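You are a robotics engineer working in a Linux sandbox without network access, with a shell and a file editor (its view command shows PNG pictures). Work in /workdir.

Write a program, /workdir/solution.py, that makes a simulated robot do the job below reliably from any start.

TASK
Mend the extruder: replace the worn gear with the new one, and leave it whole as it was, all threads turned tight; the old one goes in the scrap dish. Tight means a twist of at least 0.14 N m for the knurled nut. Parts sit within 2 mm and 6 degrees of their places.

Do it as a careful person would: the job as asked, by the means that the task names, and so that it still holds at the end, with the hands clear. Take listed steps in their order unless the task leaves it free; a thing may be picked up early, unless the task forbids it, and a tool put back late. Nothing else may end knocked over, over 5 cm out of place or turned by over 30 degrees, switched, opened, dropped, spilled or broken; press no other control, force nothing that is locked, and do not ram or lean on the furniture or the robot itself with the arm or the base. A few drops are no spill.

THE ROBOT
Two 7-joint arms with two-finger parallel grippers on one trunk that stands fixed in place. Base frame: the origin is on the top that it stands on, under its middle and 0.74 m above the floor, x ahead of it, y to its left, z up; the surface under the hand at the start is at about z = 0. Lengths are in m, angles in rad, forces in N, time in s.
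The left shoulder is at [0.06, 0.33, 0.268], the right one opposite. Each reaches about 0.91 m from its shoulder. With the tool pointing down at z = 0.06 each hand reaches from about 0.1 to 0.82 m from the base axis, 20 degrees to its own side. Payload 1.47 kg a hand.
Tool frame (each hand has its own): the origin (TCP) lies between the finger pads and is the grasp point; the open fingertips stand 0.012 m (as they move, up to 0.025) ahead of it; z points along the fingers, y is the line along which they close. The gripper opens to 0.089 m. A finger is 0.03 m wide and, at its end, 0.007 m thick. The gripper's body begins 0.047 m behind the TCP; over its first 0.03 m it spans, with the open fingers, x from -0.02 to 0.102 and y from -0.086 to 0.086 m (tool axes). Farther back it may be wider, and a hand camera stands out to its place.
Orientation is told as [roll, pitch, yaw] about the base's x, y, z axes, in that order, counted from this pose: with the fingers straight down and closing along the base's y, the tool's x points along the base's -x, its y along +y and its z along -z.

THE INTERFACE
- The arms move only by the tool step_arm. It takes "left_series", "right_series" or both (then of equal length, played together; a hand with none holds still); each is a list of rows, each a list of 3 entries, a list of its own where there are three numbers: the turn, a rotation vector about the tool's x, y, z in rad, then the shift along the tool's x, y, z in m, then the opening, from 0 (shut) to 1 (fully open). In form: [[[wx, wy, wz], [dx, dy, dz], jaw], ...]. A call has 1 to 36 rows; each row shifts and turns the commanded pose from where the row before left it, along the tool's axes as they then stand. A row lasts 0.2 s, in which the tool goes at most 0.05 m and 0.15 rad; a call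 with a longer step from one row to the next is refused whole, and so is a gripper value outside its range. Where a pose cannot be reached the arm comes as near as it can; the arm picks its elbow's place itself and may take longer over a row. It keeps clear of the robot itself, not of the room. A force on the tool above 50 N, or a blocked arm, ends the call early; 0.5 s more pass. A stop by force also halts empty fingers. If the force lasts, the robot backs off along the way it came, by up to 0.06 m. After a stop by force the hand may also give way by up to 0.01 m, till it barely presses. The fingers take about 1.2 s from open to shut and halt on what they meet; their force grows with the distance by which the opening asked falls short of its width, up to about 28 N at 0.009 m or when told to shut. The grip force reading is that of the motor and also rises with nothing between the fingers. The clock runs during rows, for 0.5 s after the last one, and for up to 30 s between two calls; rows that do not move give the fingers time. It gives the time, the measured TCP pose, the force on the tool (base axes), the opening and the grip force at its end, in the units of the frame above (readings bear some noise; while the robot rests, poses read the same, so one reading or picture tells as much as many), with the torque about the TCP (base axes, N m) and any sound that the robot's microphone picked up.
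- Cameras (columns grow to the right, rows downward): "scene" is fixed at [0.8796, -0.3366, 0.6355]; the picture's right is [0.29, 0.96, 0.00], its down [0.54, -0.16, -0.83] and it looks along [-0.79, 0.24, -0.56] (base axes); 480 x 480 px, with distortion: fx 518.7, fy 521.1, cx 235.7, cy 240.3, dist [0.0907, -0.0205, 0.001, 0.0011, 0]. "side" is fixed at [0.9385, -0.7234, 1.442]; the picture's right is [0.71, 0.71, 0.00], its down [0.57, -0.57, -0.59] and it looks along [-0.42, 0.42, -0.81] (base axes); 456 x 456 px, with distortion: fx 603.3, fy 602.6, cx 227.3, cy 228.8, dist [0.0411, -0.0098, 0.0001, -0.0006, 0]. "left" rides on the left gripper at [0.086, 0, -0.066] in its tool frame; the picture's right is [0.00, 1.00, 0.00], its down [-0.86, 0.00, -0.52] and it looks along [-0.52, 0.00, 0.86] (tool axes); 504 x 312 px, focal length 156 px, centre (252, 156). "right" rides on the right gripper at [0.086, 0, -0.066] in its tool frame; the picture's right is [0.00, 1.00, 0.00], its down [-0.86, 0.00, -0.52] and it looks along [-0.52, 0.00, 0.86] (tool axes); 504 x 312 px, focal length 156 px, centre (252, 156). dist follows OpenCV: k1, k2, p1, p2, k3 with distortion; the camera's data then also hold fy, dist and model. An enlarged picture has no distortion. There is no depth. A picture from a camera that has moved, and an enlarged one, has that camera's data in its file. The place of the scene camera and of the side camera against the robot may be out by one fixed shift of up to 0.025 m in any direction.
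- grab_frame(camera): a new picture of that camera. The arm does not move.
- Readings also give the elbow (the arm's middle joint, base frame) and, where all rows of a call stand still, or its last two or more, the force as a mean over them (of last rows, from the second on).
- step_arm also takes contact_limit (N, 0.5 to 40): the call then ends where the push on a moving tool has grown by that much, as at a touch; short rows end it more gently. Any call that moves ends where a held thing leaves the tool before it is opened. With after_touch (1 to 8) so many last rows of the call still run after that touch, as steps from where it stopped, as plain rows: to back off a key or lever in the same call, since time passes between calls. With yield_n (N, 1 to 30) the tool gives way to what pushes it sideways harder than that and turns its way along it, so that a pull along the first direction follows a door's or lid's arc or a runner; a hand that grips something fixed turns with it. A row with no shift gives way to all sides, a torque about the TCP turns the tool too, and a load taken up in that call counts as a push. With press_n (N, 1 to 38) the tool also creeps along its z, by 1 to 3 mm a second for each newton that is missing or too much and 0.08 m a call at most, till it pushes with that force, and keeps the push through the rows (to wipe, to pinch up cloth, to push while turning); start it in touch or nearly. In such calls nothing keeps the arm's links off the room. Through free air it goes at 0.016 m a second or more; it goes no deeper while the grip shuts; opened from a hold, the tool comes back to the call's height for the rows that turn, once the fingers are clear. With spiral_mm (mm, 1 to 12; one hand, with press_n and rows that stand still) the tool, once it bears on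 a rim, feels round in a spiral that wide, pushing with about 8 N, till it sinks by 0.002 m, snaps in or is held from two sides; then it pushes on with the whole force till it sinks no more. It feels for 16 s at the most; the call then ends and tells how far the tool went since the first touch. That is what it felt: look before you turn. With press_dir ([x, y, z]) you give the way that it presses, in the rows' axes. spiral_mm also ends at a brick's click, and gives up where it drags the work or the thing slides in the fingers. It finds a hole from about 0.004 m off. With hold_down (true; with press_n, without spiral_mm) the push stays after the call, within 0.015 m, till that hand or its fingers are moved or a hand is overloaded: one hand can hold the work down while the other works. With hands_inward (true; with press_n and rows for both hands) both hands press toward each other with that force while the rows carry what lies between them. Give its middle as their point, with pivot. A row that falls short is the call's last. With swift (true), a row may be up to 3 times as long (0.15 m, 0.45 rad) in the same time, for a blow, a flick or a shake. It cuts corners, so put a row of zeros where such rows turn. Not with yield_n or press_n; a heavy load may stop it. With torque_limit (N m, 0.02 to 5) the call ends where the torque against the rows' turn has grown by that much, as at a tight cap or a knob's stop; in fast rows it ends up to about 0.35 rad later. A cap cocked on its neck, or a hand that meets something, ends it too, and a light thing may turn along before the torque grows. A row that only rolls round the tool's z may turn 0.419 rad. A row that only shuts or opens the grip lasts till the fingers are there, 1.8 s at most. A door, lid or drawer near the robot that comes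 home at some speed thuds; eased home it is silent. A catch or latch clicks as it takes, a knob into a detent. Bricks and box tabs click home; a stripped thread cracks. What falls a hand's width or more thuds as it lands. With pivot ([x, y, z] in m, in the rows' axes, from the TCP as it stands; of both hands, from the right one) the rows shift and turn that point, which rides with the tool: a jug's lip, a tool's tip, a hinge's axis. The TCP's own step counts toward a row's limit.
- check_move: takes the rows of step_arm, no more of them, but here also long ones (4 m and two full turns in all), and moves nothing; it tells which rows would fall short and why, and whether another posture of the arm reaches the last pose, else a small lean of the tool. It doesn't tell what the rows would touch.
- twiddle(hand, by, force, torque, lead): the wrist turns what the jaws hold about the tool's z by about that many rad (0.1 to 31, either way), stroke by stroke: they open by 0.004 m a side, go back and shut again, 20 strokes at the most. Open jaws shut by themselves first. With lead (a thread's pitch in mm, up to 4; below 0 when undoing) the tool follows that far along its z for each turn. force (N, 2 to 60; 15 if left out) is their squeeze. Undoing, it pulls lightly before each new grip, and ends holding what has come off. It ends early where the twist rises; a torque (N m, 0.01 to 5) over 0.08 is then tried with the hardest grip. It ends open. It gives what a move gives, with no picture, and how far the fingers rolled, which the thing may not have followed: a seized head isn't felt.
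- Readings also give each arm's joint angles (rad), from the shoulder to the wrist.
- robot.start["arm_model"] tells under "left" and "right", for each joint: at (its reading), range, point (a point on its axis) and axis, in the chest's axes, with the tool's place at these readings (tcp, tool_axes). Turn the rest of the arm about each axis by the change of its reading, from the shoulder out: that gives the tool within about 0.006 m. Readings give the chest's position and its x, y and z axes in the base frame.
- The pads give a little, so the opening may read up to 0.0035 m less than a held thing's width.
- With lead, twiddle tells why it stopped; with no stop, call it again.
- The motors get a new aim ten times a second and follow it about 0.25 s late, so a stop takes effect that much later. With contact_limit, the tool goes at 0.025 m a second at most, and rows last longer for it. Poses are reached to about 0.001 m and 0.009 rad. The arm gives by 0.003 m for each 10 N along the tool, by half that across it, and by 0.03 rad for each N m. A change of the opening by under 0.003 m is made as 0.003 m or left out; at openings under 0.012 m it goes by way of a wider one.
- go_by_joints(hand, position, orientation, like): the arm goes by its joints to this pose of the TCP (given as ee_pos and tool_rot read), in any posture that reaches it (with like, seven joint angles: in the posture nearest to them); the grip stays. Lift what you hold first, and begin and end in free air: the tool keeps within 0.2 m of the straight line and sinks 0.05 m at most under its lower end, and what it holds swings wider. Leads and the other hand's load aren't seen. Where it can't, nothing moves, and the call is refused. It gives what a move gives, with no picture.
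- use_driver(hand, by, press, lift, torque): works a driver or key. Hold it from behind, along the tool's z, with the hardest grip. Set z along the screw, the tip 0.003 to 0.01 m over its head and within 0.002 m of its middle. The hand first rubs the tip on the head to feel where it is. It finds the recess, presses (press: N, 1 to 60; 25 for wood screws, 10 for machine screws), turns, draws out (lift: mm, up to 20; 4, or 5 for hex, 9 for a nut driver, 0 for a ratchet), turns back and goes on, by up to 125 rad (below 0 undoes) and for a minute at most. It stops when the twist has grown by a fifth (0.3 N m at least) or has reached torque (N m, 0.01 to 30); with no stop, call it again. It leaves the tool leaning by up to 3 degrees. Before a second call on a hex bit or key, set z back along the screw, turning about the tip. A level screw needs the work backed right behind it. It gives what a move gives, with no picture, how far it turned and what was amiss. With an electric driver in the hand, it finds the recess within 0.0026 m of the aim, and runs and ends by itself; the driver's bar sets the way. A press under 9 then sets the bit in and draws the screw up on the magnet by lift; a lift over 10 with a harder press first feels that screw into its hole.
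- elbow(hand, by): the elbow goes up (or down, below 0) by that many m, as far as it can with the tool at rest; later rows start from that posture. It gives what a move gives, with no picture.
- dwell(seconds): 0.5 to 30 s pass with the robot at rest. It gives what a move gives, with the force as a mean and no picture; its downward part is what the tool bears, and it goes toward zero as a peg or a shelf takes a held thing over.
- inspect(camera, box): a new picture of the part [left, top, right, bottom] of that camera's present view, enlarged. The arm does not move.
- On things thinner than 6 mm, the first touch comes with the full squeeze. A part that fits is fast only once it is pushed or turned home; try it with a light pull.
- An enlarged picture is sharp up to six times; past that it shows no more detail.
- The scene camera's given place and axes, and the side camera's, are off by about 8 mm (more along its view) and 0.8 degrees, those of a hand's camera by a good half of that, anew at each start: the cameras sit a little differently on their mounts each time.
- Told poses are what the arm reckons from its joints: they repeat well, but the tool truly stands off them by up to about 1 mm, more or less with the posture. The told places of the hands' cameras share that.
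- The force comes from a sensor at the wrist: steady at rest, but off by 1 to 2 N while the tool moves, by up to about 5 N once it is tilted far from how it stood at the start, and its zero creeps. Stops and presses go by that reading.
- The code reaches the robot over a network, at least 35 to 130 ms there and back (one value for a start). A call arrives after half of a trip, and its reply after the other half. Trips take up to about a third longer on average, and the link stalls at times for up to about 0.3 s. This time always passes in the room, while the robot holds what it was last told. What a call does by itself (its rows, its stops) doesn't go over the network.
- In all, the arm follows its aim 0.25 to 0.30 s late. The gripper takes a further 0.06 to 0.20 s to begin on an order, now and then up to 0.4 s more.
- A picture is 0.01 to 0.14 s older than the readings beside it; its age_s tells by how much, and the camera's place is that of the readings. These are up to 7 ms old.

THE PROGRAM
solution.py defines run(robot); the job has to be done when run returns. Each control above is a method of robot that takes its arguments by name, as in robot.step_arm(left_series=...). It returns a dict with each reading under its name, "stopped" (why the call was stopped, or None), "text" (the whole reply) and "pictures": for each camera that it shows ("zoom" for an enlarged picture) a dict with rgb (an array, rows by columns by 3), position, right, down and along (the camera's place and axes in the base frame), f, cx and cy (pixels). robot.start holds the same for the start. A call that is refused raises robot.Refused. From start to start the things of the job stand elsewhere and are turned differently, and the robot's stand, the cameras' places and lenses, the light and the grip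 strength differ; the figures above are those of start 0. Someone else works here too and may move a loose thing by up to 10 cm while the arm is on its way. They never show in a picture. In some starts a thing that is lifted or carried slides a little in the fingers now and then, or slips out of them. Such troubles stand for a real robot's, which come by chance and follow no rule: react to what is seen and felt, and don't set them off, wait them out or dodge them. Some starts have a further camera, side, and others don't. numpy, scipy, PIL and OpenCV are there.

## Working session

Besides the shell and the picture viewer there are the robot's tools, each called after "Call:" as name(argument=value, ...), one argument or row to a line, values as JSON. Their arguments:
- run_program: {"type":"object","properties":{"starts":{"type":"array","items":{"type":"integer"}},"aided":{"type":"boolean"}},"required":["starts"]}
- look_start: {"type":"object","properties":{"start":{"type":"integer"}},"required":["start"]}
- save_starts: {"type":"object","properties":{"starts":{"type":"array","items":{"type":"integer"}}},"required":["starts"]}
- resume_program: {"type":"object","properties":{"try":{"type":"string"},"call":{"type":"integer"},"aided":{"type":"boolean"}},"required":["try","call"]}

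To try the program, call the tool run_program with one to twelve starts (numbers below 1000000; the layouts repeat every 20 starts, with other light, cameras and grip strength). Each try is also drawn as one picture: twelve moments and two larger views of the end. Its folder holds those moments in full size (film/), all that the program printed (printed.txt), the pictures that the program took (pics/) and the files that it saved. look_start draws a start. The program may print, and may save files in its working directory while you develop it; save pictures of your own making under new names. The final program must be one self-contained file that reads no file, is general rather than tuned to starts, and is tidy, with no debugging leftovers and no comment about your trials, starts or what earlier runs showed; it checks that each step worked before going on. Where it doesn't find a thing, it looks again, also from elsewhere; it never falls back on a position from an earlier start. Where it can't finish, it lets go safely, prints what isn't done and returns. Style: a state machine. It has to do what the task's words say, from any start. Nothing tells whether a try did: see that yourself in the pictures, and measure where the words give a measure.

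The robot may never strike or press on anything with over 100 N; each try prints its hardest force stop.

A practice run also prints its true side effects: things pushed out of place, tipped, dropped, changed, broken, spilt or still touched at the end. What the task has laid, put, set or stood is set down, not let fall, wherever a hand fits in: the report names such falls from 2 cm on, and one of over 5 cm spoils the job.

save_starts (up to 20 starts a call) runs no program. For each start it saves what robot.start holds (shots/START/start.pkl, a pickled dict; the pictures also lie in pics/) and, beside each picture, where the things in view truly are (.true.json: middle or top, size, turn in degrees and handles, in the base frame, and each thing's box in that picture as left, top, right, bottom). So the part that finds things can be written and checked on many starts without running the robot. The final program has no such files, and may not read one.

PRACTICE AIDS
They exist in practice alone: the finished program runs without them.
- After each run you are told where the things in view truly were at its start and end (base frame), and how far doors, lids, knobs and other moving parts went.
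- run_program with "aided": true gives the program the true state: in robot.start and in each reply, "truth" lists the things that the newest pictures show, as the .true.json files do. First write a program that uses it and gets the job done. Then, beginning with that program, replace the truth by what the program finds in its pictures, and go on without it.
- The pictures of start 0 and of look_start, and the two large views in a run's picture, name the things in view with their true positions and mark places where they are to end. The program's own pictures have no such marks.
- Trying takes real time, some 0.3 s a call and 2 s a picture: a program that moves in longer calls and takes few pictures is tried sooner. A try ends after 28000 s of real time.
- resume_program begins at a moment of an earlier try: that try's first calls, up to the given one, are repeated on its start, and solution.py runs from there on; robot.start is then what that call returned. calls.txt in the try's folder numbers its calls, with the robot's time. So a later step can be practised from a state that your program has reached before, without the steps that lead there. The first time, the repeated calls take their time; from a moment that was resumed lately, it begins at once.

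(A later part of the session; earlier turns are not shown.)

```bash
cd /workdir && cat src/g_job.py
```

```text
# ---------------------------------------------------------------- the job

PITCH = 0.8 * MM
THREAD_HELD = 4.1 * MM
TWIST = 0.21
TRIES = 6


class State(Enum):
    """Each state is named by what it has to get done."""
    SURVEY = 'finding the extruder'
    CALIBRATE = 'measuring the extruder'
    UNDO_NUT = 'undoing the nuts'
    PARK_NUT = 'laying the nuts aside'
    PARK_COVER = 'taking the cover off'
    SCRAP_GEAR = 'putting the worn gear in the scrap dish'
    FIT_GEAR = 'fitting the new gear'
    FIT_COVER = 'putting the cover back'
    START_NUT = 'putting the nuts back'
    TIGHTEN_NUT = 'tightening the nuts'
    INSPECT = 'the last check'
    DONE = 'nothing'


def sits(thing, seat, within):
    off = place(thing.pose) - seat
    return length(flat(off)) < within and abs(off[2]) < 2.5 * MM and tilt(thing.pose) < 0.06


class Job:
    def __init__(self, robot):
        self.robot = robot
        self.hands = [Hand(robot, side) for side in ('left', 'right')]
        self.bench = self.hand = None
        self.stud = 0
        self.gauged = self.mended = False
        self.cover_turn = 0.0

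    @property
    def nut(self):
        return self.bench.nuts[self.stud]

    def seat(self, point):
        return apply(self.bench.frame.pose, point)

    def nut_seat(self, stud):
        return self.seat(X * STUD_X * (2 * stud - 1) + UP * NUT_HEIGHT)

    # ---- getting ready

    def sight(self, views, colour, z, size):
        fit = best(patch(view, colour, z, size) for view in views)
        return fit.pose if fit.quality > 0.5 else None

    def survey(self):
        """Finds the things roughly, picks the hand that reaches them best and clears the other away."""
        views = [View(self.robot.grab_frame(camera=name)['pictures'][name]) for name in self.robot.start['pictures']]
        for hand, yaw in ((None, 0), (self.hands[0], 1.5), (self.hands[1], -1.5)):
            if hand is not None:
                hand.travel(pointing_down((0.38, 0.22 * hand.sign, 0.3), yaw + np.pi))
                views.append(hand.look())
            cover = self.sight(views, 'red', FRAME.height, 2 * COVER_HALF)
            dish = self.sight(views, 'green', DISH_RIM, (DISH_SIZE, DISH_SIZE))
            board = self.sight(views, 'blue', 6 * MM, (0.19, 0.11))
            if cover is not None and dish is not None:
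                break
        else:
            raise Trouble('the cover or the scrap dish is not to be seen')
        board = dish if board is None else board

        def margin(hand):
            distances = [length(flat(place(T) - hand.shoulder)) for T in (cover, dish, board)]
            return min(min(distances) - 0.22, 0.72 - max(distances))
        idle, self.hand = sorted(self.hands, key=margin)
        idle.travel(pointing_down((0.38, 0.55 * idle.sign, 0.3), idle.yaw_for((0.38, 0.55 * idle.sign), idle.wrist)))
        self.bench = Bench(self.hand, cover, board, dish)
        return State.CALIBRATE

    def calibrate(self):
        """Looks at the cover from all round; that fixes both its pose and the camera's."""
        bench, hand = self.bench, self.hand
        guess = bench.frame.pose = bench.find_colour('red', FRAME.height, 2 * COVER_HALF, place(bench.frame.pose))
        at = flat(place(guess)) + UP * (CLEAR + 5 * MM)
        views, fits = [], []
        for wrist, pitch, higher in ((-2.3, 0, 0), (-1.5, 0.35, 0), (-1.1, 0, 0.04), (0, 0, 0), (0, -0.35, 0),
                                     (1.1, 0, 0), (1.5, 0.35, 0), (1.6, -0.3, 0), (2.3, 0, 0)):
            bench.go(pointing_down(at + UP * higher, hand.yaw_for(at, wrist), pitch))
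            view = bench.look_at(COVER, guess, 0.012)
            fit = detect(view, COVER, [guess], 0.02, 0.012)
            if fit.quality > SEEN:
                views.append(view)
                fits.append(fit)
        if len(views) < 7:
            raise Trouble('the cover is not where it was first seen')
        mount, cover, misfit = calibrate(views, fits)
        if misfit > 1.5:
            raise Trouble('the pictures of the cover do not agree')
        hand.mount, bench.table = mount, cover[2, 3] - FRAME.height
        bench.frame.pose = bench.cover.pose = pose(place(cover), heading(cover))
        for stud, nut in enumerate(bench.nuts):
            nut.pose = pose(self.nut_seat(stud))
        bench.map_table()
        return State.UNDO_NUT

    def take_cover_pose(self, T):
        """The cover on its posts tells where the extruder is; the nuts on it go along."""
        bench, before = self.bench, self.bench.frame.pose
        bench.cover.pose = pose(flat(place(T)) + UP * before[2, 3], heading(T))
        bench.frame.pose = bench.cover.pose @ pose(yaw=-self.cover_turn)
        for nut in bench.nuts:
            if nut is not bench.held and length(place(nut.pose) - place(before)) < 0.045:
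                nut.pose = bench.frame.pose @ inverse(before) @ nut.pose

    def find_closed(self):
        """Measures the extruder by its cover."""
        bench, before = self.bench, self.bench.cover.pose
        bench.hover(place(before), CLEAR)
        if not bench.see(bench.cover):
            found = bench.find_colour('red', before[2, 3], 2 * COVER_HALF, place(before))
            self.take_cover_pose(pose(place(found), heading(before) + wrap(heading(found) - heading(before), np.pi)))
            bench.hover(place(found), CLEAR)
            if not bench.see(bench.cover):
                raise Trouble('the cover cannot be seen clearly')
        self.take_cover_pose(bench.cover.pose)

    # ---- turning a nut

    def nut_height(self):
        """How far the nut stands over its seat, or None if it is not upright on its stud."""
        off = place(self.nut.pose) - self.nut_seat(self.stud)
        return off[2] if length(flat(off)) < 3 * MM and tilt(self.nut.pose) < 0.1 else None

    def sight_nut(self):
        """Looks from above whether the nut is on its stud."""
        self.find_closed()
        self.bench.hover(self.nut_seat(self.stud), CLEAR)
        return self.bench.see(self.nut) and self.nut_height() is not None

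    def surround_nut(self):
        self.bench.surround(self.nut, pointing_down(place(self.nut.pose) + UP * NUT.above, heading(self.hand.tool)))

    def regrip(self, wrist):
        """Lets go of the nut, swings the wrist and takes the nut again; gives its height over its seat."""
        bench, hand, nut = self.bench, self.hand, self.nut
        hand.grip(NUT.width + 9 * MM)
        hand.spin(hand.free_turn(wrist))
        if not bench.see(nut, 6 * MM) or tilt(nut.pose) > 0.1:
            raise Trouble('the nut is not to be seen upright on its stud')
        hand.move(pointing_down(place(nut.pose) + UP * NUT.above, heading(hand.tool)))
        bench.close_on(nut)
        return nut.pose[2, 3] - self.nut_seat(self.stud)[2]

    def undo_nut(self):
        bench, hand, nut = self.bench, self.hand, self.nut
        if not self.sight_nut():
            bench.find(nut)
            if self.nut_height() is None:
                return State.START_NUT if self.mended else State.PARK_NUT
        self.surround_nut()
        if not self.gauged:
            bench.frame.pose = bench.cover.pose = raised(bench.frame.pose, nut.pose[2, 3] - self.nut_seat(0)[2])
            self.gauged = True
        for _ in range(20):
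            height = self.regrip(-WRIST_LIMIT)
            stroke, left = hand.free_turn(WRIST_LIMIT), (THREAD_HELD - height) / PITCH * TURN
            if left > 0:
                hand.spin(min(stroke, left), PITCH, 0.14 if height < 0.4 * MM else 0.41)
            if left < stroke + 1.5:
                break
        else:
            raise Trouble('the nut does not rise on its stud')
        self.regrip(-1.2)
        if 'come off' not in hand.twiddle(by=-14, lead=-PITCH / MM):
            raise Trouble('the nut has not come off yet')
        bench.close_on(nut)
        nut.pose = pose(place(hand.tool) - UP * NUT.above)
        bench.lift(nut)
        return State.START_NUT if self.mended else State.PARK_NUT

    def park_nut(self):
        self.bench.park(self.nut)
        self.stud = 1 - self.stud
        return State.UNDO_NUT if self.stud else State.PARK_COVER

    def find_stud(self):
        """Measures the stud that is due from two sides, past the nut in the hand; gives the nut's seat."""
        bench, hand = self.bench, self.hand
        views, over = [], flat(self.nut_seat(self.stud)) + UP * CLEAR
        for first in (True, False):
            yaw = hand.yaw_for(over, 0.4) if first else heading(hand.tool) + hand.free_turn(WRIST_LIMIT - 0.2)
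            bench.go(pointing_down(over, yaw) @ pose(-0.015 * X))
            views.append(hand.look(around(bench.frame.pose, COVER_HALF + 5 * MM, 0, NUT_HEIGHT)))
        cover = best(pin_down(view, COVER, bench.cover.pose, 6 * MM, play=STANDING) for view in views)
        if cover.quality < SEEN - 0.1:
            self.find_closed()
            raise Trouble('the extruder has been moved')
        self.take_cover_pose(cover.pose)
        guess = pose(self.nut_seat(self.stud) - UP * NUT_HEIGHT)
        fit = best(refine(views, stud_edges, pose(shift) @ guess, STANDING * (1, 1, 0, 0, 0, 0))
                   for shift in grid((X, 0.6 * MM, 0.6 * MM), (Y, 0.6 * MM, 0.6 * MM)))
        agrees = fit.quality > 0.4 and length(place(fit.pose) - place(guess)) < 1.5 * MM
        return place(fit.pose if agrees else guess) + UP * NUT_HEIGHT

    def takes_thread(self):
        """Turns the nut with a light push, and tries it with a light pull."""
        bench, hand = self.bench, self.hand
        bench.measure_grip()
        axis, start = pose(place(hand.tool @ bench.grip)), raised(hand.tool, -MM)
        turns = np.linspace(0, hand.free_turn(-WRIST_LIMIT), 36)
        hand.follow([hand.tool] + [axis @ pose(UP * PITCH * a / TURN, a) @ inverse(axis) @ start for a in turns])
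        if not hand.rise(4 * MM, 0.5 * MM, contact_limit=3):
            return True
        hand.rise(6 * MM, 2 * MM)
        hand.spin(-turns[-1])
        return False

    def start_nut(self):
        bench, hand, nut = self.bench, self.hand, self.nut
        if bench.held is not nut:
            bench.find(nut)
            if self.nut_height() is not None:
                return State.TIGHTEN_NUT
        bench.pick(nut)
        seat = self.find_stud()
        self.check_grip(0.1, 3 * MM)
        bench.thread_on(seat, heading(hand.tool), 5.4 * MM, self.takes_thread)
        bench.release(9 * MM)
        return State.TIGHTEN_NUT

    def tighten_nut(self):
        bench, hand, nut = self.bench, self.hand, self.nut
        if length(place(hand.tool) - place(nut.pose)) > 0.025:
            if not self.sight_nut():
                return State.START_NUT
            self.surround_nut()
        for _ in range(20):
            height = self.regrip(WRIST_LIMIT)
            if not hand.spin(hand.free_turn(-WRIST_LIMIT), PITCH, 0.41 if height > MM else 0.2, torque_limit=0.1):
                break
        if self.regrip(1.2) > SEATED:
            bench.recover()
            return State.UNDO_NUT
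        for _ in range(4):
            if 'torque asked for' in hand.twiddle(by=0.5, lead=PITCH / MM, force=30, torque=TWIST):
                break
            self.regrip(1.2)
        else:
            raise Trouble('the nut is down, but the twist has not risen enough')
        hand.grip(NUT.opening)
        hand.rise(0.03, 0.01)
        self.stud = 1 - self.stud
        return State.START_NUT if self.stud else State.INSPECT

    # ---- the cover and the gears

    def check_grip(self, lean, offset):
        """Sets the held thing down, to take it anew, if it has slid too far in the fingers."""
        bench, thing = self.bench, self.bench.held
        seen = bench.measure_grip()
        slid = length(place(bench.grip) - UP * thing.kind.above)
        if not seen or tilt(FLIP @ bench.grip) > lean or slid > offset:
            bench.park(thing)
            raise Trouble(f'the {thing.name} did not lie well in the fingers')

    def park_cover(self):
        bench = self.bench
        bench.park(bench.cover)
        return State.SCRAP_GEAR

    def open_up(self):
        """Finds which way round the opened extruder stands, and the worn gear in it."""
        bench = self.bench
        bench.go(pointing_down(flat(place(bench.frame.pose)) + UP * CLEAR, bench.along_frame()) @ pose(-0.06 * X))
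        view = bench.look_at(FRAME, bench.frame.pose, 0.01)
        fit = best(pin_down(view, FRAME, bench.frame.pose @ pose(yaw=turn), 6 * MM, play=STANDING)
                   for turn in (0, np.pi))
        before = bench.frame.pose
        if fit.quality > bench.frame.seen:
            bench.frame.pose = fit.pose
        else:
            bench.hunt(bench.frame, place(before))
        self.cover_turn = np.pi * (abs(wrap(heading(before) - heading(bench.frame.pose))) > np.pi / 2)
        bench.old_gear.pose = pose(self.seat(GEAR_SEAT))

    def in_dish(self):
        inside = apply(inverse(self.bench.dish), place(self.bench.old_gear.pose))
        return abs(inside[:2]).max() < 0.02 and inside[2] < 0.01

    def find_dish(self):
        bench = self.bench
        bench.dish = bench.find_colour('green', bench.table + DISH_RIM, (DISH_SIZE, DISH_SIZE), place(bench.dish))

    def scrap_gear(self):
        bench = self.bench
        if bench.old_gear.pose is None:
            self.open_up()
        bench.pick(bench.old_gear)
        self.find_dish()
        floor = flat(place(bench.dish)) + UP * (bench.table + 7 * MM)
        bench.set_down(floor, heading(bench.dish) + np.arange(4) * TURN / 4, spare=7 * MM)
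        if not bench.see(bench.old_gear):
            raise Trouble('the worn gear is not to be seen where it was put')
        self.find_dish()
        if not self.in_dish():
            raise Trouble('the worn gear is not in the dish')
        return State.FIT_GEAR

    def fit_gear(self):
        bench, hand, gear = self.bench, self.hand, self.bench.new_gear
        bench.pick(gear)
        bench.find_frame()
        self.check_grip(0.2, 4 * MM)
        seat = self.seat(GEAR_SEAT)
        bench.thread_on(seat, bench.along_frame(), 14.5 * MM)
        bench.push_home(seat, wiggle=0.05)
        bench.release()
        hand.rise(0.04, 0.01)
        bench.find_frame()
        if not bench.see(gear) or not sits(gear, self.seat(GEAR_SEAT), 2 * MM):
            raise Trouble('the new gear does not sit on its pin')
        return State.FIT_COVER

    def fit_cover(self):
        bench, hand, cover = self.bench, self.hand, self.bench.cover
        bench.pick(cover)
        bench.find_frame()
        self.check_grip(0.2, 5 * MM)
        seat = place(bench.frame.pose)
        yaw = heading(bench.frame.pose) + self.cover_turn + heading(hand.tool) - heading(hand.tool @ bench.grip)
        if abs(hand.wrist_for(seat, yaw)) > WRIST_LIMIT:
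            yaw, self.cover_turn = yaw + np.pi, np.pi - self.cover_turn
        bench.thread_on(seat, yaw, 13.3 * MM)
        bench.push_home(seat)
        bench.release()
        hand.rise(0.04, 0.01)
        if not bench.see(cover) or not sits(cover, seat, 4 * MM):
            raise Trouble('the cover does not sit on its posts')
        self.take_cover_pose(cover.pose)
        self.mended = True
        return State.START_NUT

    def inspect(self):
        """Sees that both nuts are down and that the worn gear is still in the dish."""
        bench = self.bench
        for self.stud in (0, 1):
            if not self.sight_nut() or self.nut_height() > 2 * MM:
                return State.TIGHTEN_NUT
        self.find_dish()
        if not (bench.see(bench.old_gear) and self.in_dish()):
            bench.find(bench.old_gear)
            if not self.in_dish():
                raise Trouble('the worn gear is no longer in the dish')
        return State.DONE

    # ---- the state machine

    def attempt(self, action):
        """Runs an action; gives what it gives, or None after trouble."""
        try:
            return action()
        except (Trouble, self.robot.Refused) as trouble:
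            print(f'{action.__name__}: {trouble}')

    def let_go(self):
        if self.bench.held is not None:
            self.bench.park(self.bench.held)

    def withdraw(self):
        self.bench.hover(place(self.hand.tool), 0.25, self.hand.wrist)

    def run(self, state=State.SURVEY):
        tries = Counter()
        while state is not State.DONE and tries[state, self.stud] < TRIES:
            tries[state, self.stud] += 1
            following = self.attempt(getattr(self, state.name.lower()))
            if following is None and self.bench is not None:
                self.attempt(self.bench.recover)
            state = following or state
        if self.bench is not None:
            self.attempt(self.let_go)
            self.attempt(self.withdraw)
        if state is State.DONE:
            print('The extruder is mended.')
        else:
            print('Not done:', ', '.join(step.value for step in list(State)[list(State).index(state):-1]))


def run(robot):
    Job(robot).run()
```

```bash
cd /workdir && cat src/f_cell.py
```

```text
# ---------------------------------------------------------------- looking for, taking and placing things

CLEAR = 0.145
NEAREST, FARTHEST = 0.26, 0.67
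CELL = 5 * MM
SEATED = 1.5 * MM
AIMS = [np.zeros(3)] * 2 + [radius * MM * radial(np.array(TURN * k / count))
                            for radius, count in ((0.8, 6), (1.7, 10)) for k in range(count)]


class Thing:
    def __init__(self, name, kind, warm=None, seen=SEEN):
        self.name, self.kind, self.warm, self.seen = name, kind, warm, seen
        self.pose = None
        self.yaw = None
        self.bad_yaws = []


class Bench:
    """The working hand with what it knows about the things on the table."""

    def __init__(self, hand, extruder, board, dish):
        self.hand, self.board, self.dish = hand, board, dish
        self.frame = Thing('extruder', FRAME, seen=0.45)
        self.cover = Thing('cover', COVER, warm=True)
        self.nuts = [Thing('nut', NUT), Thing('nut', NUT)]
        self.old_gear, self.new_gear = Thing('worn gear', GEAR, warm=True), Thing('new gear', GEAR, warm=False)
        self.frame.pose = extruder
        self.table = 0.0
        self.room = None
        self.bad_spots = []
        self.held = self.grip = None

    # ---- moving

    def go(self, goal):
        """Up, across and, feeling for obstacles, down."""
        hand = self.hand
        if hand.tool[2, 3] < CLEAR - 5 * MM:
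            hand.rise(CLEAR - hand.tool[2, 3])
        over = raised(goal, max(0, CLEAR - goal[2, 3]))
        hand.travel(over)
        if hand.unwind():
            hand.travel(over)
        if goal[2, 3] < CLEAR - MM:
            if length(place(over) - place(hand.tool)) > 4 * MM:
                raise Trouble('the hand cannot reach the place')
            if not hand.move(goal, 0.01, contact_limit=6):
                raise Trouble('the hand met something on its way down')

    def within_reach(self, at):
        """The nearest place that suits the arm."""
        out = flat(at - self.hand.shoulder)
        at = at + unit(out) * (np.clip(length(out), NEAREST, FARTHEST) - length(out))
        return at + unit(flat(at)) * max(0, 0.2 - length(flat(at)))

    def hover(self, at, height, wrist=0.0):
        at = self.within_reach(flat(at) + UP * height)
        self.go(pointing_down(at, self.hand.yaw_for(at, wrist)))

    def obstacles(self, but):
        """Points on top of all that the hand must keep off."""
        frame = [box((53 * MM, 23 * MM), -21 * MM, 6 * MM)[0], box((60 * MM, 42 * MM), -60 * MM, 6 * MM)[0],
                 ring(np.array([-16.4, 0, -9.5]) * MM, 6 * MM, 6)[0], np.outer((-1, 1), X * STUD_X) + UP * STUD_TOP]
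        robot = [ring(UP * 0.03, 0.075, 24)[0], ring(UP, 0.05, 24)[0],
                 ring(self.hand.shoulder * (1, -1, 1), 0.12, 48)[0]]
        points = [apply(self.frame.pose, np.concatenate(frame)), *robot]
        if self.dish is not None:
            points.append(apply(self.dish, box((DISH_SIZE / 2,) * 2, 5 * MM, 4 * MM)[0]))
        for thing in self.things(but):
            points.append(apply(thing.pose, box(thing.kind.half, 0, 5 * MM)[0]))
        return np.concatenate(points)

    def things(self, but):
        return [thing for thing in (self.cover, self.old_gear, self.new_gear, *self.nuts)
                if thing is not but and thing.pose is not None]

    def easiest(self, thing, tools):
        """Of these tool poses, the one with most room for the hand and least strain for the wrist."""
        points, jaw = self.obstacles(thing), thing.kind.opening / 2
        boxes = np.array([(0, 0.016, jaw + 0.009, 0.026), (0, 0.016, jaw + 0.017, 0.008),
                          (0, 0.022, jaw + 0.04, -0.012), (0.05, 0.072, 0.086, -0.045)])

        def merit(tool):
            x, y, z = apply(inverse(tool), points).T[:, :, None]
            room = np.maximum(np.maximum(abs(x - boxes[:, 0]) - boxes[:, 1], abs(y) - boxes[:, 2]), z - boxes[:, 3])
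            yaw = heading(tool)
            wrist = abs(self.hand.wrist_for(place(tool), yaw))
            return (min(room.min(), 0.012) / MM - 0.5 * wrist - 100 * (wrist > WRIST_LIMIT)
                    - 100 * abs(tool[2, 1]) + 30 * min(tool[2, 0], 0)
                    - (0 if thing.yaw is None else abs(wrap(yaw - thing.yaw)))
                    - 8 * sum(abs(wrap(yaw - bad, np.pi)) < 0.7 for bad in thing.bad_yaws))
        return max(tools, key=merit)

    def grasp_for(self, thing):
        turns = (0, np.pi) if thing.kind is COVER else np.arange(36) * TURN / 36
        T = thing.pose if tilt(thing.pose) > 0.04 else pose(place(thing.pose), heading(thing.pose))
        return self.easiest(thing, [T @ pose(UP * thing.kind.above, turn) @ FLIP for turn in turns])

    # ---- looking

    def look_at(self, kind, T, margin):
        return self.hand.look(around(T, kind.half + margin, min(kind.height, 0.03), 5 * MM))

    def accept(self, thing, view, fit):
        """Takes the fit for the thing's pose if it is good and is not another thing's."""
        if fit.quality < thing.seen or thing.warm not in (None, is_warm(view, thing.kind, fit.pose)):
            return False
        if thing.kind is NUT and any(other.kind is NUT and length(place(other.pose) - place(fit.pose)) < 0.015
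                                     for other in self.things(thing)):
            return False
        thing.pose = fit.pose
        return True

    def see(self, thing, span=0.012):
        """Looks from where the hand is whether the thing lies about where it was."""
        view = self.look_at(thing.kind, thing.pose, span)
        if thing.kind is FRAME:
            fit = pin_down(view, FRAME, thing.pose, span, play=STANDING)
        else:
            fit = pin_down(view, thing.kind, thing.pose, 3 * MM)
            if fit.quality < CLEARLY_SEEN:
                level = pose(place(thing.pose), heading(thing.pose))
                fit = best([fit, detect(view, thing.kind, [level, thing.pose][:1 + (tilt(thing.pose) > 0.1)], span)])
        return self.accept(thing, view, fit)

    def rests(self, kind):
        """The ways in which a part can lie on a surface at height 0."""
        if kind is COVER or kind is FRAME:
            return [pose(UP * kind.height, yaw) for yaw in np.arange(0, np.pi * (1 + (kind is FRAME)), 0.15)]
        poses = [pose(UP * kind.height)]
        if kind is GEAR:
            poses += [pose(UP * 17.6 * MM, R=rotvec(radial(a) * LEANING)) for a in np.arange(12) * TURN / 12]
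        return poses

    def search_round(self, thing, station):
        """Takes an enlarged look at whatever resembles the thing round that point of the table."""
        kind, step = thing.kind, 2 * MM
        view = self.hand.look(around(pose(station), (0.09, 0.09)))
        heights = [0.0] if kind is FRAME else [3 * MM]
        if kind is not FRAME and length(flat(station - place(self.frame.pose))) < 0.12:
            heights += [0.06, 0.08]
        guesses = [pose(view.onto(view.project(station), self.table + z)) @ rest
                   for z in heights for rest in self.rests(kind)]
        tried = []
        for guess in search(view, kind.rough, guesses, grid((X, 0.08, step), (Y, 0.08, step)), step, keep=12):
            if guess.quality > 0.3 and len(tried) < 4 and all(length(place(guess.pose) - p) > 0.015 for p in tried):
                tried.append(place(guess.pose))
                close = self.look_at(kind, guess.pose, 0.012)
                lift = guess.pose[2, 3] - kind.height
                alike = [pose(flat(tried[-1]) + UP * lift) @ rest for rest in self.rests(kind)]
                if self.accept(thing, close, detect(close, kind, alike, 6 * MM, 0.012)):
                    return True
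        return False

    def hunt(self, thing, near):
        """Searches the table outward from a point, from one side and then from two others."""
        stations = grid((X, 0.4, 0.12), (Y, 0.6, 0.12)) + flat(near) + UP * self.table
        stations = [at for at in stations[np.argsort(length(stations - near), kind='stable')]
                    if 0.03 < at[0] < 0.58 and length(self.within_reach(at) - at) < 0.1]
        for wrist, count in ((0, 9), (2, 9), (-2, None), (0, None)):
            for station in stations[:count]:
                self.hover(station, 0.2, wrist)
                if self.search_round(thing, station):
                    return
        raise Trouble(f'the {thing.name} is nowhere to be seen')

    def find(self, thing):
        """Leaves the hand over the thing, turned to take it, with the thing's pose freshly seen."""
        if thing.pose is None:
            self.hunt(thing, place(self.board))
        for _ in range(3):
            self.go(pointing_down(flat(place(thing.pose)) + UP * CLEAR, heading(self.grasp_for(thing))))
            if self.see(thing):
                return
            self.hunt(thing, place(thing.pose))
        raise Trouble(f'the {thing.name} cannot be seen clearly')

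    def find_frame(self):
        """Measures the opened extruder, with the camera well ahead of whatever the hand holds."""
        for turn in (0, np.pi / 2, -np.pi / 2):
            yaw = self.along_frame() + turn
            self.go(pointing_down(flat(place(self.frame.pose)) + UP * CLEAR, yaw) @ pose(-0.06 * X))
            if self.see(self.frame, 6 * MM):
                return
        self.hunt(self.frame, place(self.frame.pose))
        raise Trouble('the extruder has been moved')

    def along_frame(self):
        yaws = heading(self.frame.pose) + np.array([0, np.pi])
        return yaws[abs(self.hand.wrist_for(place(self.frame.pose), yaws)).argmin()]

    def find_colour(self, colour, z, size, near):
        """Brings the camera straight over a coloured thing and measures it from there."""
        for wrist, height in ((0, 0.16), (1.5, 0.16), (0, 0.28), (-1.5, 0.28), (1.5, 0.28), (2.4, 0.28)):
            for _ in range(3):
                at = self.within_reach(flat(near) + UP * height)
                over = pointing_down(at, self.hand.yaw_for(at, wrist)) @ pose(-0.06 * X)
                self.go(pose(self.within_reach(place(over)), R=over[:3, :3]))
                fit = patch(self.hand.look(), colour, z, size)
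                if fit.quality < 0.3:
                    break
                moved, near = length(flat(place(fit.pose) - near)), place(fit.pose)
                if moved < 0.035:
                    fit = patch(self.hand.look(around(fit.pose, (0.07, 0.07))), colour, z, size)
                    if fit.quality > 0.75:
                        return fit.pose
                    break
        raise Trouble(f'no {colour} thing of the right size is to be seen')

    def map_table(self):
        """Notes for each cell of the table how far it is from the nearest thing or edge."""
        cells = (grid((X, 0.3, CELL), (Y, 0.5, CELL)) + (0.3, 0, self.table)).reshape(121, 201, 3)
        bare = np.zeros(cells.shape[:2], bool)
        for wrist in (-1.6, 0, 1.6):
            self.hover(place(self.frame.pose), 0.24, wrist)
            view = self.hand.look()
            tone = np.log(sample(cv2.GaussianBlur(view.rgb, (0, 0), 1), view.project(cells)) + 8)
            grey = (np.ptp(tone, axis=2) < 0.35) & (tone.min(2) > np.log(50))
            tone -= np.median(tone[grey], axis=0)
            smooth = length(np.dstack(np.gradient(tone.mean(2)))) < 0.06
            bare |= smooth & (np.ptp(tone, axis=2) < 0.1) & (abs(tone.mean(2)) < 0.6)
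        room = ndimage.distance_transform_edt(np.pad(bare, 1))[1:-1, 1:-1] * CELL
        areas = ndimage.label(room > 0.02)[0]
        beside = areas[(length(flat(cells - place(self.frame.pose))) < 0.11) & (cells[..., 0] < self.frame.pose[0, 3])]
        self.room = cells, room * np.isin(areas, beside[beside > 0])

    def free_spot(self, thing):
        """A bare place near the extruder with room for the thing and the fingers."""
        cells, room = self.room
        for other in self.things(thing):
            room = np.minimum(room, length(flat(cells - place(other.pose))) - length(other.kind.half))
        for spot in self.bad_spots:
            room = np.minimum(room, length(flat(cells - spot)))
        away, reach = length(flat(cells - place(self.frame.pose))), length(flat(cells - self.hand.shoulder))
        need = length(thing.kind.half) + 0.02
        cost = (abs(away - 0.115 - need) - 2 * np.minimum(room - need, 0.025) + 10 * np.maximum(need - room, 0)
                + 3 * np.maximum(abs(reach - 0.46) - 0.13, 0) + 3 * np.maximum(0.27 - cells[..., 0], 0))
        return cells.reshape(-1, 3)[cost.argmin()]

    # ---- handling

    def close_on(self, thing):
        self.hand.grip(0)
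        if abs(self.hand.width - thing.kind.width) > 2.5 * MM:
            raise Trouble(f'the fingers closed to {self.hand.width / MM:.0f} mm, not on the {thing.name}')

    def surround(self, thing, grasp):
        """Brings the open fingers round the thing and centres them on it."""
        hand, grip = self.hand, inverse(thing.pose) @ grasp
        hand.grip(thing.kind.opening)
        self.go(grasp @ pose(-0.025 * UP))
        if not hand.move(grasp, 5 * MM, contact_limit=4) and length(place(hand.tool) - place(grasp)) > 1.5 * MM:
            raise Trouble(f'a finger met something beside the {thing.name}')
        if not self.see(thing, 6 * MM):
            raise Trouble(f'the {thing.name} is not between the fingers')
        grasp = pose(place(thing.pose @ grip), R=grasp[:3, :3])
        if length(place(grasp) - place(hand.tool)) > 0.7 * MM:
            hand.move(grasp, 2 * MM, contact_limit=4)

    def lift(self, thing):
        """Draws the gripped thing gently off whatever it sits on."""
        grip = inverse(self.hand.tool) @ thing.pose
        top = raised(self.hand.tool, 0.02)
        if not any(self.hand.move(top, 3 * MM, contact_limit=5) for _ in range(2)):
            raise Trouble(f'the {thing.name} does not come free')
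        self.held, self.grip = thing, grip
        self.measure_grip()

    def pick(self, thing):
        if self.held is thing:
            return
        self.find(thing)
        grasp = self.grasp_for(thing)
        thing.bad_yaws.append(heading(grasp))
        self.surround(thing, grasp)
        self.close_on(thing)
        thing.bad_yaws.clear()
        self.lift(thing)

    def measure_grip(self):
        """Checks that the thing is still held, and sees how it lies between the fingers."""
        hand, thing = self.hand, self.held
        if hand.width < thing.kind.width - 4 * MM:
            raise Trouble(f'the {thing.name} has slipped out')
        view = self.look_at(thing.kind, hand.tool @ self.grip, 6 * MM)
        guess = hand.tool @ self.grip
        fit = pin_down(view, thing.kind, guess)
        if fit.quality < CLEARLY_SEEN - 0.1:
            leans = np.outer(np.arange(-5, 6) * 0.1, hand.tool[:3, 1])
            fit = best([fit, pin_down(view, thing.kind, guess, 7 * MM, 8 * MM, leans)])
        if fit.quality > SEEN:
            self.grip = inverse(hand.tool) @ fit.pose
        return fit.quality > SEEN

    def release(self, spare=None):
        thing, self.held = self.held, None
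        thing.pose, thing.yaw = self.hand.tool @ self.grip, heading(self.hand.tool)
        self.hand.grip(thing.kind.opening if spare is None else thing.kind.width + spare)

    def tool_for(self, at, yaw):
        """The tool's pose, with that yaw, that holds the thing level with the middle of its top at that place."""
        tool = pointing_down(STILL, yaw)
        lean = np.cross((tool @ self.grip)[:3, 2], UP)
        tool = pose(R=rotvec(unit(lean) * min(tilt(tool @ self.grip), 0.45))) @ tool
        return pose(at - place(tool @ self.grip)) @ tool

    def set_down(self, spot, yaws, spare=None):
        """Lowers the held thing till it touches, and lets go."""
        hand, thing = self.hand, self.held
        top = spot + UP * thing.kind.height
        yaw = heading(self.easiest(thing, [self.tool_for(top, yaw) for yaw in yaws]))
        self.go(raised(self.tool_for(top, yaw), 0.035))
        self.measure_grip()
        goal = self.tool_for(top, yaw)
        for limit in (3, 6):
            if hand.move(raised(goal, -10 * MM), 3 * MM, contact_limit=limit):
                self.measure_grip()
                raise Trouble(f'nothing bears the {thing.name} there')
            if hand.tool[2, 3] < goal[2, 3] + 8 * MM:
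                break
        else:
            self.room = None
            raise Trouble(f'the {thing.name} met something before it was down')
        self.release(spare)
        hand.rise(0.04, 0.01)

    def park(self, thing):
        """Stands the thing on a bare spot of the table."""
        if self.room is None:
            self.map_table()
        self.pick(thing)
        self.bad_spots.append(self.free_spot(thing))
        self.set_down(self.bad_spots[-1], heading(self.hand.tool) + np.arange(24) * TURN / 24)
        self.bad_spots.pop()
        if not self.see(thing) or tilt(thing.pose) > 0.15:
            raise Trouble(f'the {thing.name} does not stand where it was put')

    def aim(self, at, yaw):
        """Brings the middle of the held thing's top to that place, as the camera sees it."""
        for _ in range(3):
            self.hand.ease_to(self.tool_for(at, yaw))
            self.measure_grip()
            if length(flat(at - place(self.hand.tool @ self.grip))) < 0.45 * MM:
                return

    def height_over(self, at):
        return (self.hand.tool @ self.grip)[2, 3] - at[2]

    def thread_on(self, seat, yaw, rim, holds=None):
        """Feels for the pin or stud. The thing rides at height rim over its seat till it drops on, or holds."""
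        hand, thing = self.hand, self.held
        self.go(self.tool_for(seat + UP * (rim + 4 * MM), yaw))
        for offset in AIMS:
            self.aim(seat + offset + UP * (rim + 1.5 * MM), yaw)
            hand.rise(rim - 4 * MM - self.height_over(seat), MM, contact_limit=3)
            if holds() if holds else self.height_over(seat) < rim - 2 * MM:
                return
            hand.rise(rim + 3 * MM - self.height_over(seat), 2 * MM)
        raise Trouble(f'the {thing.name} does not find its way on')

    def push_home(self, seat, wiggle=0.0):
        """Slides the threaded thing down on to its seat, giving way to what pushes it aside."""
        hand = self.hand
        for attempt, limit in enumerate((4, 5, 6, 8, 8, 10)):
            hand.rise(-2 * MM - self.height_over(seat), 2 * MM, contact_limit=limit)
            if self.height_over(seat) < SEATED:
                return
            hand.move(pose(flat(hand.force) * 0.2 * MM) @ hand.tool @ pose(yaw=wiggle * (-1) ** (attempt // 2)))
        raise Trouble(f'the {self.held.name} sticks {self.height_over(seat) / MM:.0f} mm over its seat')

    def recover(self):
        """Gets the hand out of trouble and up into free air, with what it still holds."""
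        hand = self.hand
        if self.held is not None and hand.width < self.held.kind.width - 4 * MM:
            self.release()
        if self.held is None:
            hand.grip(min(max(hand.opening, hand.width + 8 * MM), FULL_OPENING))
        if hand.tool[2, 3] < CLEAR and not hand.rise(CLEAR - hand.tool[2, 3], 5 * MM, contact_limit=8):
            if self.held is not None and hand.tool[2, 3] < CLEAR - 0.02:
                self.release()
            hand.rise(CLEAR - hand.tool[2, 3], 5 * MM, contact_limit=15)
```

```bash
cd /workdir && cat src/a_head.py src/b_shapes.py src/c_vision.py
```

```text
"""Mend the extruder: nuts and cover off, worn gear to the scrap dish, new gear in, cover on, nuts tight.

One hand does the work. Its camera is first calibrated on the cover. Parts are found by fitting
models of their edges to enlarged pictures, on the table as well as between the fingers.
Lengths are in metres; a pose is a 4 x 4 matrix; a part's origin is the middle of its top face.
"""
from collections import Counter, namedtuple
from contextlib import suppress
from enum import Enum

import cv2
import numpy as np
from scipy import ndimage
from scipy.spatial.transform import Rotation

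MM = 0.001
TURN = 2 * np.pi
X, Y, UP = np.eye(3)


# ---------------------------------------------------------------- poses

def rotvec(v):
    return cv2.Rodrigues(np.asarray(v, float))[0]


def turn_of(R):
    return Rotation.from_matrix(R[:3, :3]).as_rotvec()


def pose(at=(0, 0, 0), yaw=0.0, R=None):
    T = np.eye(4)
    T[:3, :3] = rotvec(UP * yaw) if R is None else R
    T[:3, 3] = at
    return T


def apply(T, points):
    return np.asarray(points) @ T[:3, :3].T + T[:3, 3]


def place(T):
    return T[:3, 3].copy()


def heading(T):
    return np.arctan2(-T[0, 1], T[1, 1])


def tilt(T):
    return np.arccos(np.clip(T[2, 2], -1, 1))


def length(v):
    return np.linalg.norm(v, axis=-1)


def unit(v):
    return v / (length(v)[..., None] + 1e-12)


def flat(v):
    return np.asarray(v) * (1, 1, 0)


def radial(angle):
    return np.stack([np.cos(angle), np.sin(angle), np.zeros_like(angle)], -1)


def wrap(angle, period=TURN):
    return (angle + period / 2) % period - period / 2


inverse = np.linalg.inv


# ---------------------------------------------------------------- the parts' edges
# An edge model takes the camera's place in the part's frame and gives points with their tangents.

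STUD_X, STUD_TOP, STUD_RADIUS = 37 * MM, 5 * MM, 2.5 * MM
PIN_X, PIN_TOP = 6 * MM, -11.7 * MM
COVER_HALF = np.array([46, 23]) * MM
COVER_HEIGHT = 8 * MM
NUT_HEIGHT, KNURL_HEIGHT = 13 * MM, 10 * MM
GEAR_HEIGHT, DISC_HEIGHT = 17 * MM, 9 * MM
GEAR_SEAT = np.array([PIN_X, 0, -9 * MM])
GEAR_TEETH, NUT_KNURLS = 34, 24


def join(*edges):
    return tuple(np.concatenate(column) for column in zip(*edges))


def ring(centre, radius, count):
    out = radial(np.arange(count) * TURN / count)
    return centre + radius * out, np.cross(UP, out)


def line(a, b, step):
    a, b = np.asarray(a, float), np.asarray(b, float)
    count = max(2, round(length(b - a) / step))
    return a + np.outer((np.arange(count) + 0.5) / count, b - a), np.tile(unit(b - a), (count, 1))


def box(half, z, step, corner=1.5 * MM):
    hx, hy = half
    sides = [((hx, corner - hy, z), (hx, hy - corner, z)), ((hx - corner, hy, z), (corner - hx, hy, z))]
    return join(*(line(np.multiply(a, s), np.multiply(b, s), step)
                  for a, b in sides for s in ((1, 1, 1), (-1, -1, 1))))


def teeth(count, root, tip, stations):
    """Both flanks of every tooth; root and tip are (radius, half width)."""
    out = radial(np.arange(count) * TURN / count)
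    side = np.cross(UP, out)
    return join(*((out * (root[0] + s * (tip[0] - root[0])) + sign * side * (root[1] + s * (tip[1] - root[1])),
                   unit(out * (tip[0] - root[0]) + sign * side * (tip[1] - root[1])))
                  for s in stations for sign in (1, -1)))


def rod(a, b, radius, eye, step):
    """The two outlines of a cylinder as seen from the eye."""
    a, b = np.asarray(a, float), np.asarray(b, float)
    side = radius * unit(np.cross(b - a, eye - (a + b) / 2))
    return join(line(a + side, b + side, step), line(a - side, b - side, step))


def facing(edges, eye, least=0.5):
    """The points of a round outline on the side toward the eye."""
    keep = unit(flat(edges[0])) @ unit(eye) > least * length(flat(unit(eye))) + 0.1
    return edges[0][keep], edges[1][keep]


def lowered(edges, depth):
    return edges[0] - depth * UP, edges[1]


def cover_edges(eye):
    points, along = top = box(COVER_HALF, 0, 2 * MM)
    near = ((eye - points) * np.cross(along, UP)).sum(1) > 0.01
    windows = [ring(X * x, 9 * MM, 24) for x in (-13 * MM, 13 * MM)]
    return join(top, lowered((points[near], along[near]), COVER_HEIGHT), *windows)


def nut_rough(eye):
    rim = ring(0, 10.7 * MM, 40)
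    return join(rim, lowered(facing(rim, eye), KNURL_HEIGHT), ring(0, 2.75 * MM, 24))


def nut_edges(eye):
    rim = teeth(NUT_KNURLS, (10.37 * MM, 1.3 * MM), (11.07 * MM, 0), (0.35, 0.65))
    return join(rim, lowered(facing(rim, eye), KNURL_HEIGHT), ring(0, 2.75 * MM, 40))


def gear_rough(eye):
    rim = ring(0, 17 * MM, 48)
    return join(rim, lowered(facing(rim, eye), DISC_HEIGHT), ring(0, 2.6 * MM, 16))


def gear_edges(eye):
    rim = teeth(GEAR_TEETH, (15.77 * MM, 1.25 * MM), (18.2 * MM, 0.25 * MM), (0.35, 0.65))
    roots = tuple(column[1::2] for column in ring(0, 15.93 * MM, 2 * GEAR_TEETH))
    return join(rim, roots, ring(0, 17.95 * MM, GEAR_TEETH), ring(0, 2.6 * MM, 40))


def stud_edges(eye, at=np.zeros(3), foot=0.5 * MM):
    """A stud that stands at that point of the cover's top, from the height foot upward."""
    return join(rod(at + foot * UP, at + (STUD_TOP - 0.8 * MM) * UP, STUD_RADIUS, eye, 0.5 * MM),
                ring(at + STUD_TOP * UP, 1.7 * MM, 12))


def frame_edges(eye):
    """The opened extruder. Its origin is where the middle of the cover's top belongs."""
    tubes = [rod((a * MM, 8.5 * MM, -23 * MM), (b * MM, 8.5 * MM, -23 * MM), 2 * MM, eye, 2 * MM)
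             for a, b in ((-52, -7), (19, 52))]
    studs = [stud_edges(eye, X * x, -7 * MM) for x in (-STUD_X, STUD_X)]
    return join(*studs, *tubes,
                ring(np.array([6, 13.5, -19.7]) * MM, 5.5 * MM, 24),
                ring(np.array([PIN_X, 0, PIN_TOP]), 1.7 * MM, 16),
                box((45 * MM, 22.5 * MM), -26.5 * MM, 4 * MM))


# ---------------------------------------------------------------- fitting edges to pictures

def sample(image, uv, how=cv2.INTER_LINEAR):
    uv = uv.astype(np.float32)
    return cv2.remap(image, uv[..., 0], uv[..., 1], how)


class View:
    """A picture with its camera; mount is the correction of the camera's told pose."""

    def __init__(self, picture, mount=np.eye(4)):
        self.rgb = picture['rgb'].astype(np.float32)
        self.tone = np.sqrt(self.rgb + 10) / 12
        self.size = np.array(self.rgb.shape[1::-1])
        self.f = picture['f']
        self.centre = np.array([picture['cx'], picture['cy']]) - 0.5
        u, _, v = np.linalg.svd(np.stack([picture['right'], picture['down'], picture['along']], 1))
        self.told = pose(picture['position'], R=u @ v)
        self.flows = {}
        self.correct(mount)

    def correct(self, mount):
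        camera = self.told @ mount
        self.axes, self.eye = camera[:3, :3], place(camera)

    def project(self, points):
        q = (points - self.eye) @ self.axes
        return self.centre + self.f * q[..., :2] / np.maximum(q[..., 2:], MM)

    def ray(self, uv):
        q = (np.asarray(uv) - self.centre) / self.f
        return np.concatenate([q, np.ones_like(q[..., :1])], -1) @ self.axes.T

    def onto(self, uv, z):
        ray = self.ray(uv)
        return self.eye + ray * (z - self.eye[2]) / np.minimum(ray[..., 2:], -1e-3)

    def scale(self, point):
        """Pixels to the metre at that point."""
        return self.f / max((point - self.eye) @ self.axes[:, 2], MM)

    def flow(self, blur):
        """The direction of the edges as a double-angle vector, near length 1 on a clear edge."""
        blur = round(blur * 2) / 2
        if blur not in self.flows:
            smooth = cv2.GaussianBlur(self.tone, (0, 0), blur)
            gx, gy = (cv2.Sobel(smooth, -1, *order, scale=1 / 8) for order in ((1, 0), (0, 1)))
            xx, yy, xy = (gx * gx).sum(2), (gy * gy).sum(2), (gx * gy).sum(2)
            self.flows[blur] = np.dstack([xx - yy, 2 * xy]) / (xx + yy + (0.02 / blur) ** 2)[..., None]
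        return self.flows[blur]

    def outline(self, model, T):
        """The model's points in the room, their pixels and their normals in the picture."""
        points, along = model(apply(inverse(T), self.eye))
        points, along = apply(T, points), along @ T[:3, :3].T
        uv = self.project(points)
        return points, uv, unit((self.project(points + 0.1 * MM * along) - uv)[:, ::-1] * (1, -1))

    def match(self, model, T, reach):
        """Looks across each of the model's edges, reach pixels either way, for an edge that runs alike."""
        points, uv, normal = self.outline(model, T)
        steps = np.arange(-reach - 2.5, reach + 2.6, 0.5)
        profile = sample(self.tone, uv[:, None] + steps[:, None] * normal[:, None], cv2.INTER_CUBIC)
        slope = length(ndimage.gaussian_filter1d(profile, 1.2, axis=1, order=1, mode='nearest'))[:, 4:-4]
        steps = steps[5:-5]
        peaks = slope[:, 1:-1] * (slope[:, 1:-1] >= np.maximum(slope[:, :-2], slope[:, 2:]))
        k, i = (peaks * np.exp(-0.5 * (steps / reach) ** 2)).argmax(1), np.arange(len(uv))
        a, b, c = slope[i, k], slope[i, k + 1], slope[i, k + 2]
        found = uv + normal * (steps[k] + 0.25 * (a - c) / np.minimum(a - 2 * b + c, -1e-6))[:, None]
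        alike = (sample(self.flow(1), found[None])[0] * doubled(normal)).sum(1) > 0.1
        ok = (peaks[i, k] > 0.006) & alike & ((uv > 3) & (uv < self.size - 4)).all(1)
        return Match(self, apply(inverse(T), points[ok]), found[ok], normal[ok], len(uv))


class Match(namedtuple('Match', 'view points found normal sought')):
    def misfit(self, T):
        """The misfit in pixels, its slope with a shift of each point, and the points in the room."""
        view, points = self.view, apply(T, self.points)
        uv = view.project(points)
        inward = -(self.normal * (uv - view.centre)).sum(1) / view.f
        depth = (points - view.eye) @ view.axes[:, 2]
        slope = np.c_[self.normal, inward] @ view.axes.T * (view.f / depth)[:, None]
        return ((uv - self.found) * self.normal).sum(1), slope, points


Fit = namedtuple('Fit', 'quality pose')


def doubled(normal):
    return np.stack([normal[:, 0] ** 2 - normal[:, 1] ** 2, 2 * normal[:, 0] * normal[:, 1]], 1)


def nudged(T, step):
    """Shifts a pose and turns it about its own origin."""
    return pose(place(T) + step[:3], R=rotvec(step[3:]) @ T[:3, :3])


def solve(slopes, misfit, tolerance, stiffness=0.0, strain=0.0):
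    """One robust least-squares step, held back by springs of that stiffness."""
    weighted = slopes.T / (1 + (misfit / tolerance) ** 2)
    springs = np.eye(slopes.shape[1]) * stiffness
    return -np.linalg.solve(weighted @ slopes + springs, weighted @ misfit + stiffness * strain)


def quality(views, model, T):
    """The share of the model's edges that the pictures show just there."""
    matches = [view.match(model, T, 1.5) for view in views]
    return sum((abs(m.misfit(T)[0]) < 0.8).sum() for m in matches) / sum(m.sought for m in matches)


def refine(views, model, T, play, axes=np.eye(3), reaches=(4, 2.5, 1.5)):
    """Fits a pose to the edges near it; play says how far it may shift along and turn about the axes."""
    basis = np.kron(np.eye(2), axes) * play
    moved = np.zeros(6)
    for reach in reaches:
        matches = [view.match(model, T, reach) for view in views]
        for _ in range(3):
            misfit, slope, points = join(*(m.misfit(T) for m in matches))
            slopes = np.c_[slope, np.cross(points - place(T), slope)] @ basis
            step = solve(slopes, misfit, reach / 3, 2.0, moved)
            T, moved = nudged(T, basis @ step), moved + step
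    return Fit(quality(views, model, T), T)


def search(view, model, guesses, shifts, step, keep=3):
    """Tries every guess at every shift; gives the best poses that differ."""
    flow = view.flow(max(1, 0.5 * step * view.scale(place(guesses[0]))))
    found = []
    for T in guesses:
        points, _, normal = view.outline(model, T)
        score = (sample(flow, view.project(points + shifts[:, None])) * doubled(normal)).sum(2).mean(1)
        for _ in range(keep):
            best = score.argmax()
            found.append(Fit(score[best], nudged(T, np.r_[shifts[best], 0, 0, 0])))
            score[length(shifts - shifts[best]) < 3 * step] = -1
    return sorted(found, key=lambda fit: -fit.quality)[:keep]


def grid(*spans):
    """All sums of steps along (direction, half range, step)."""
    shifts = np.zeros((1, 3))
    for direction, half, step in spans:
        count = round(half / step)
        shifts = (shifts[:, None] + np.outer(np.arange(-count, count + 1) * step, direction)).reshape(-1, 3)
    return shifts


def best(fits):
    return max(fits, key=lambda fit: fit.quality)
```

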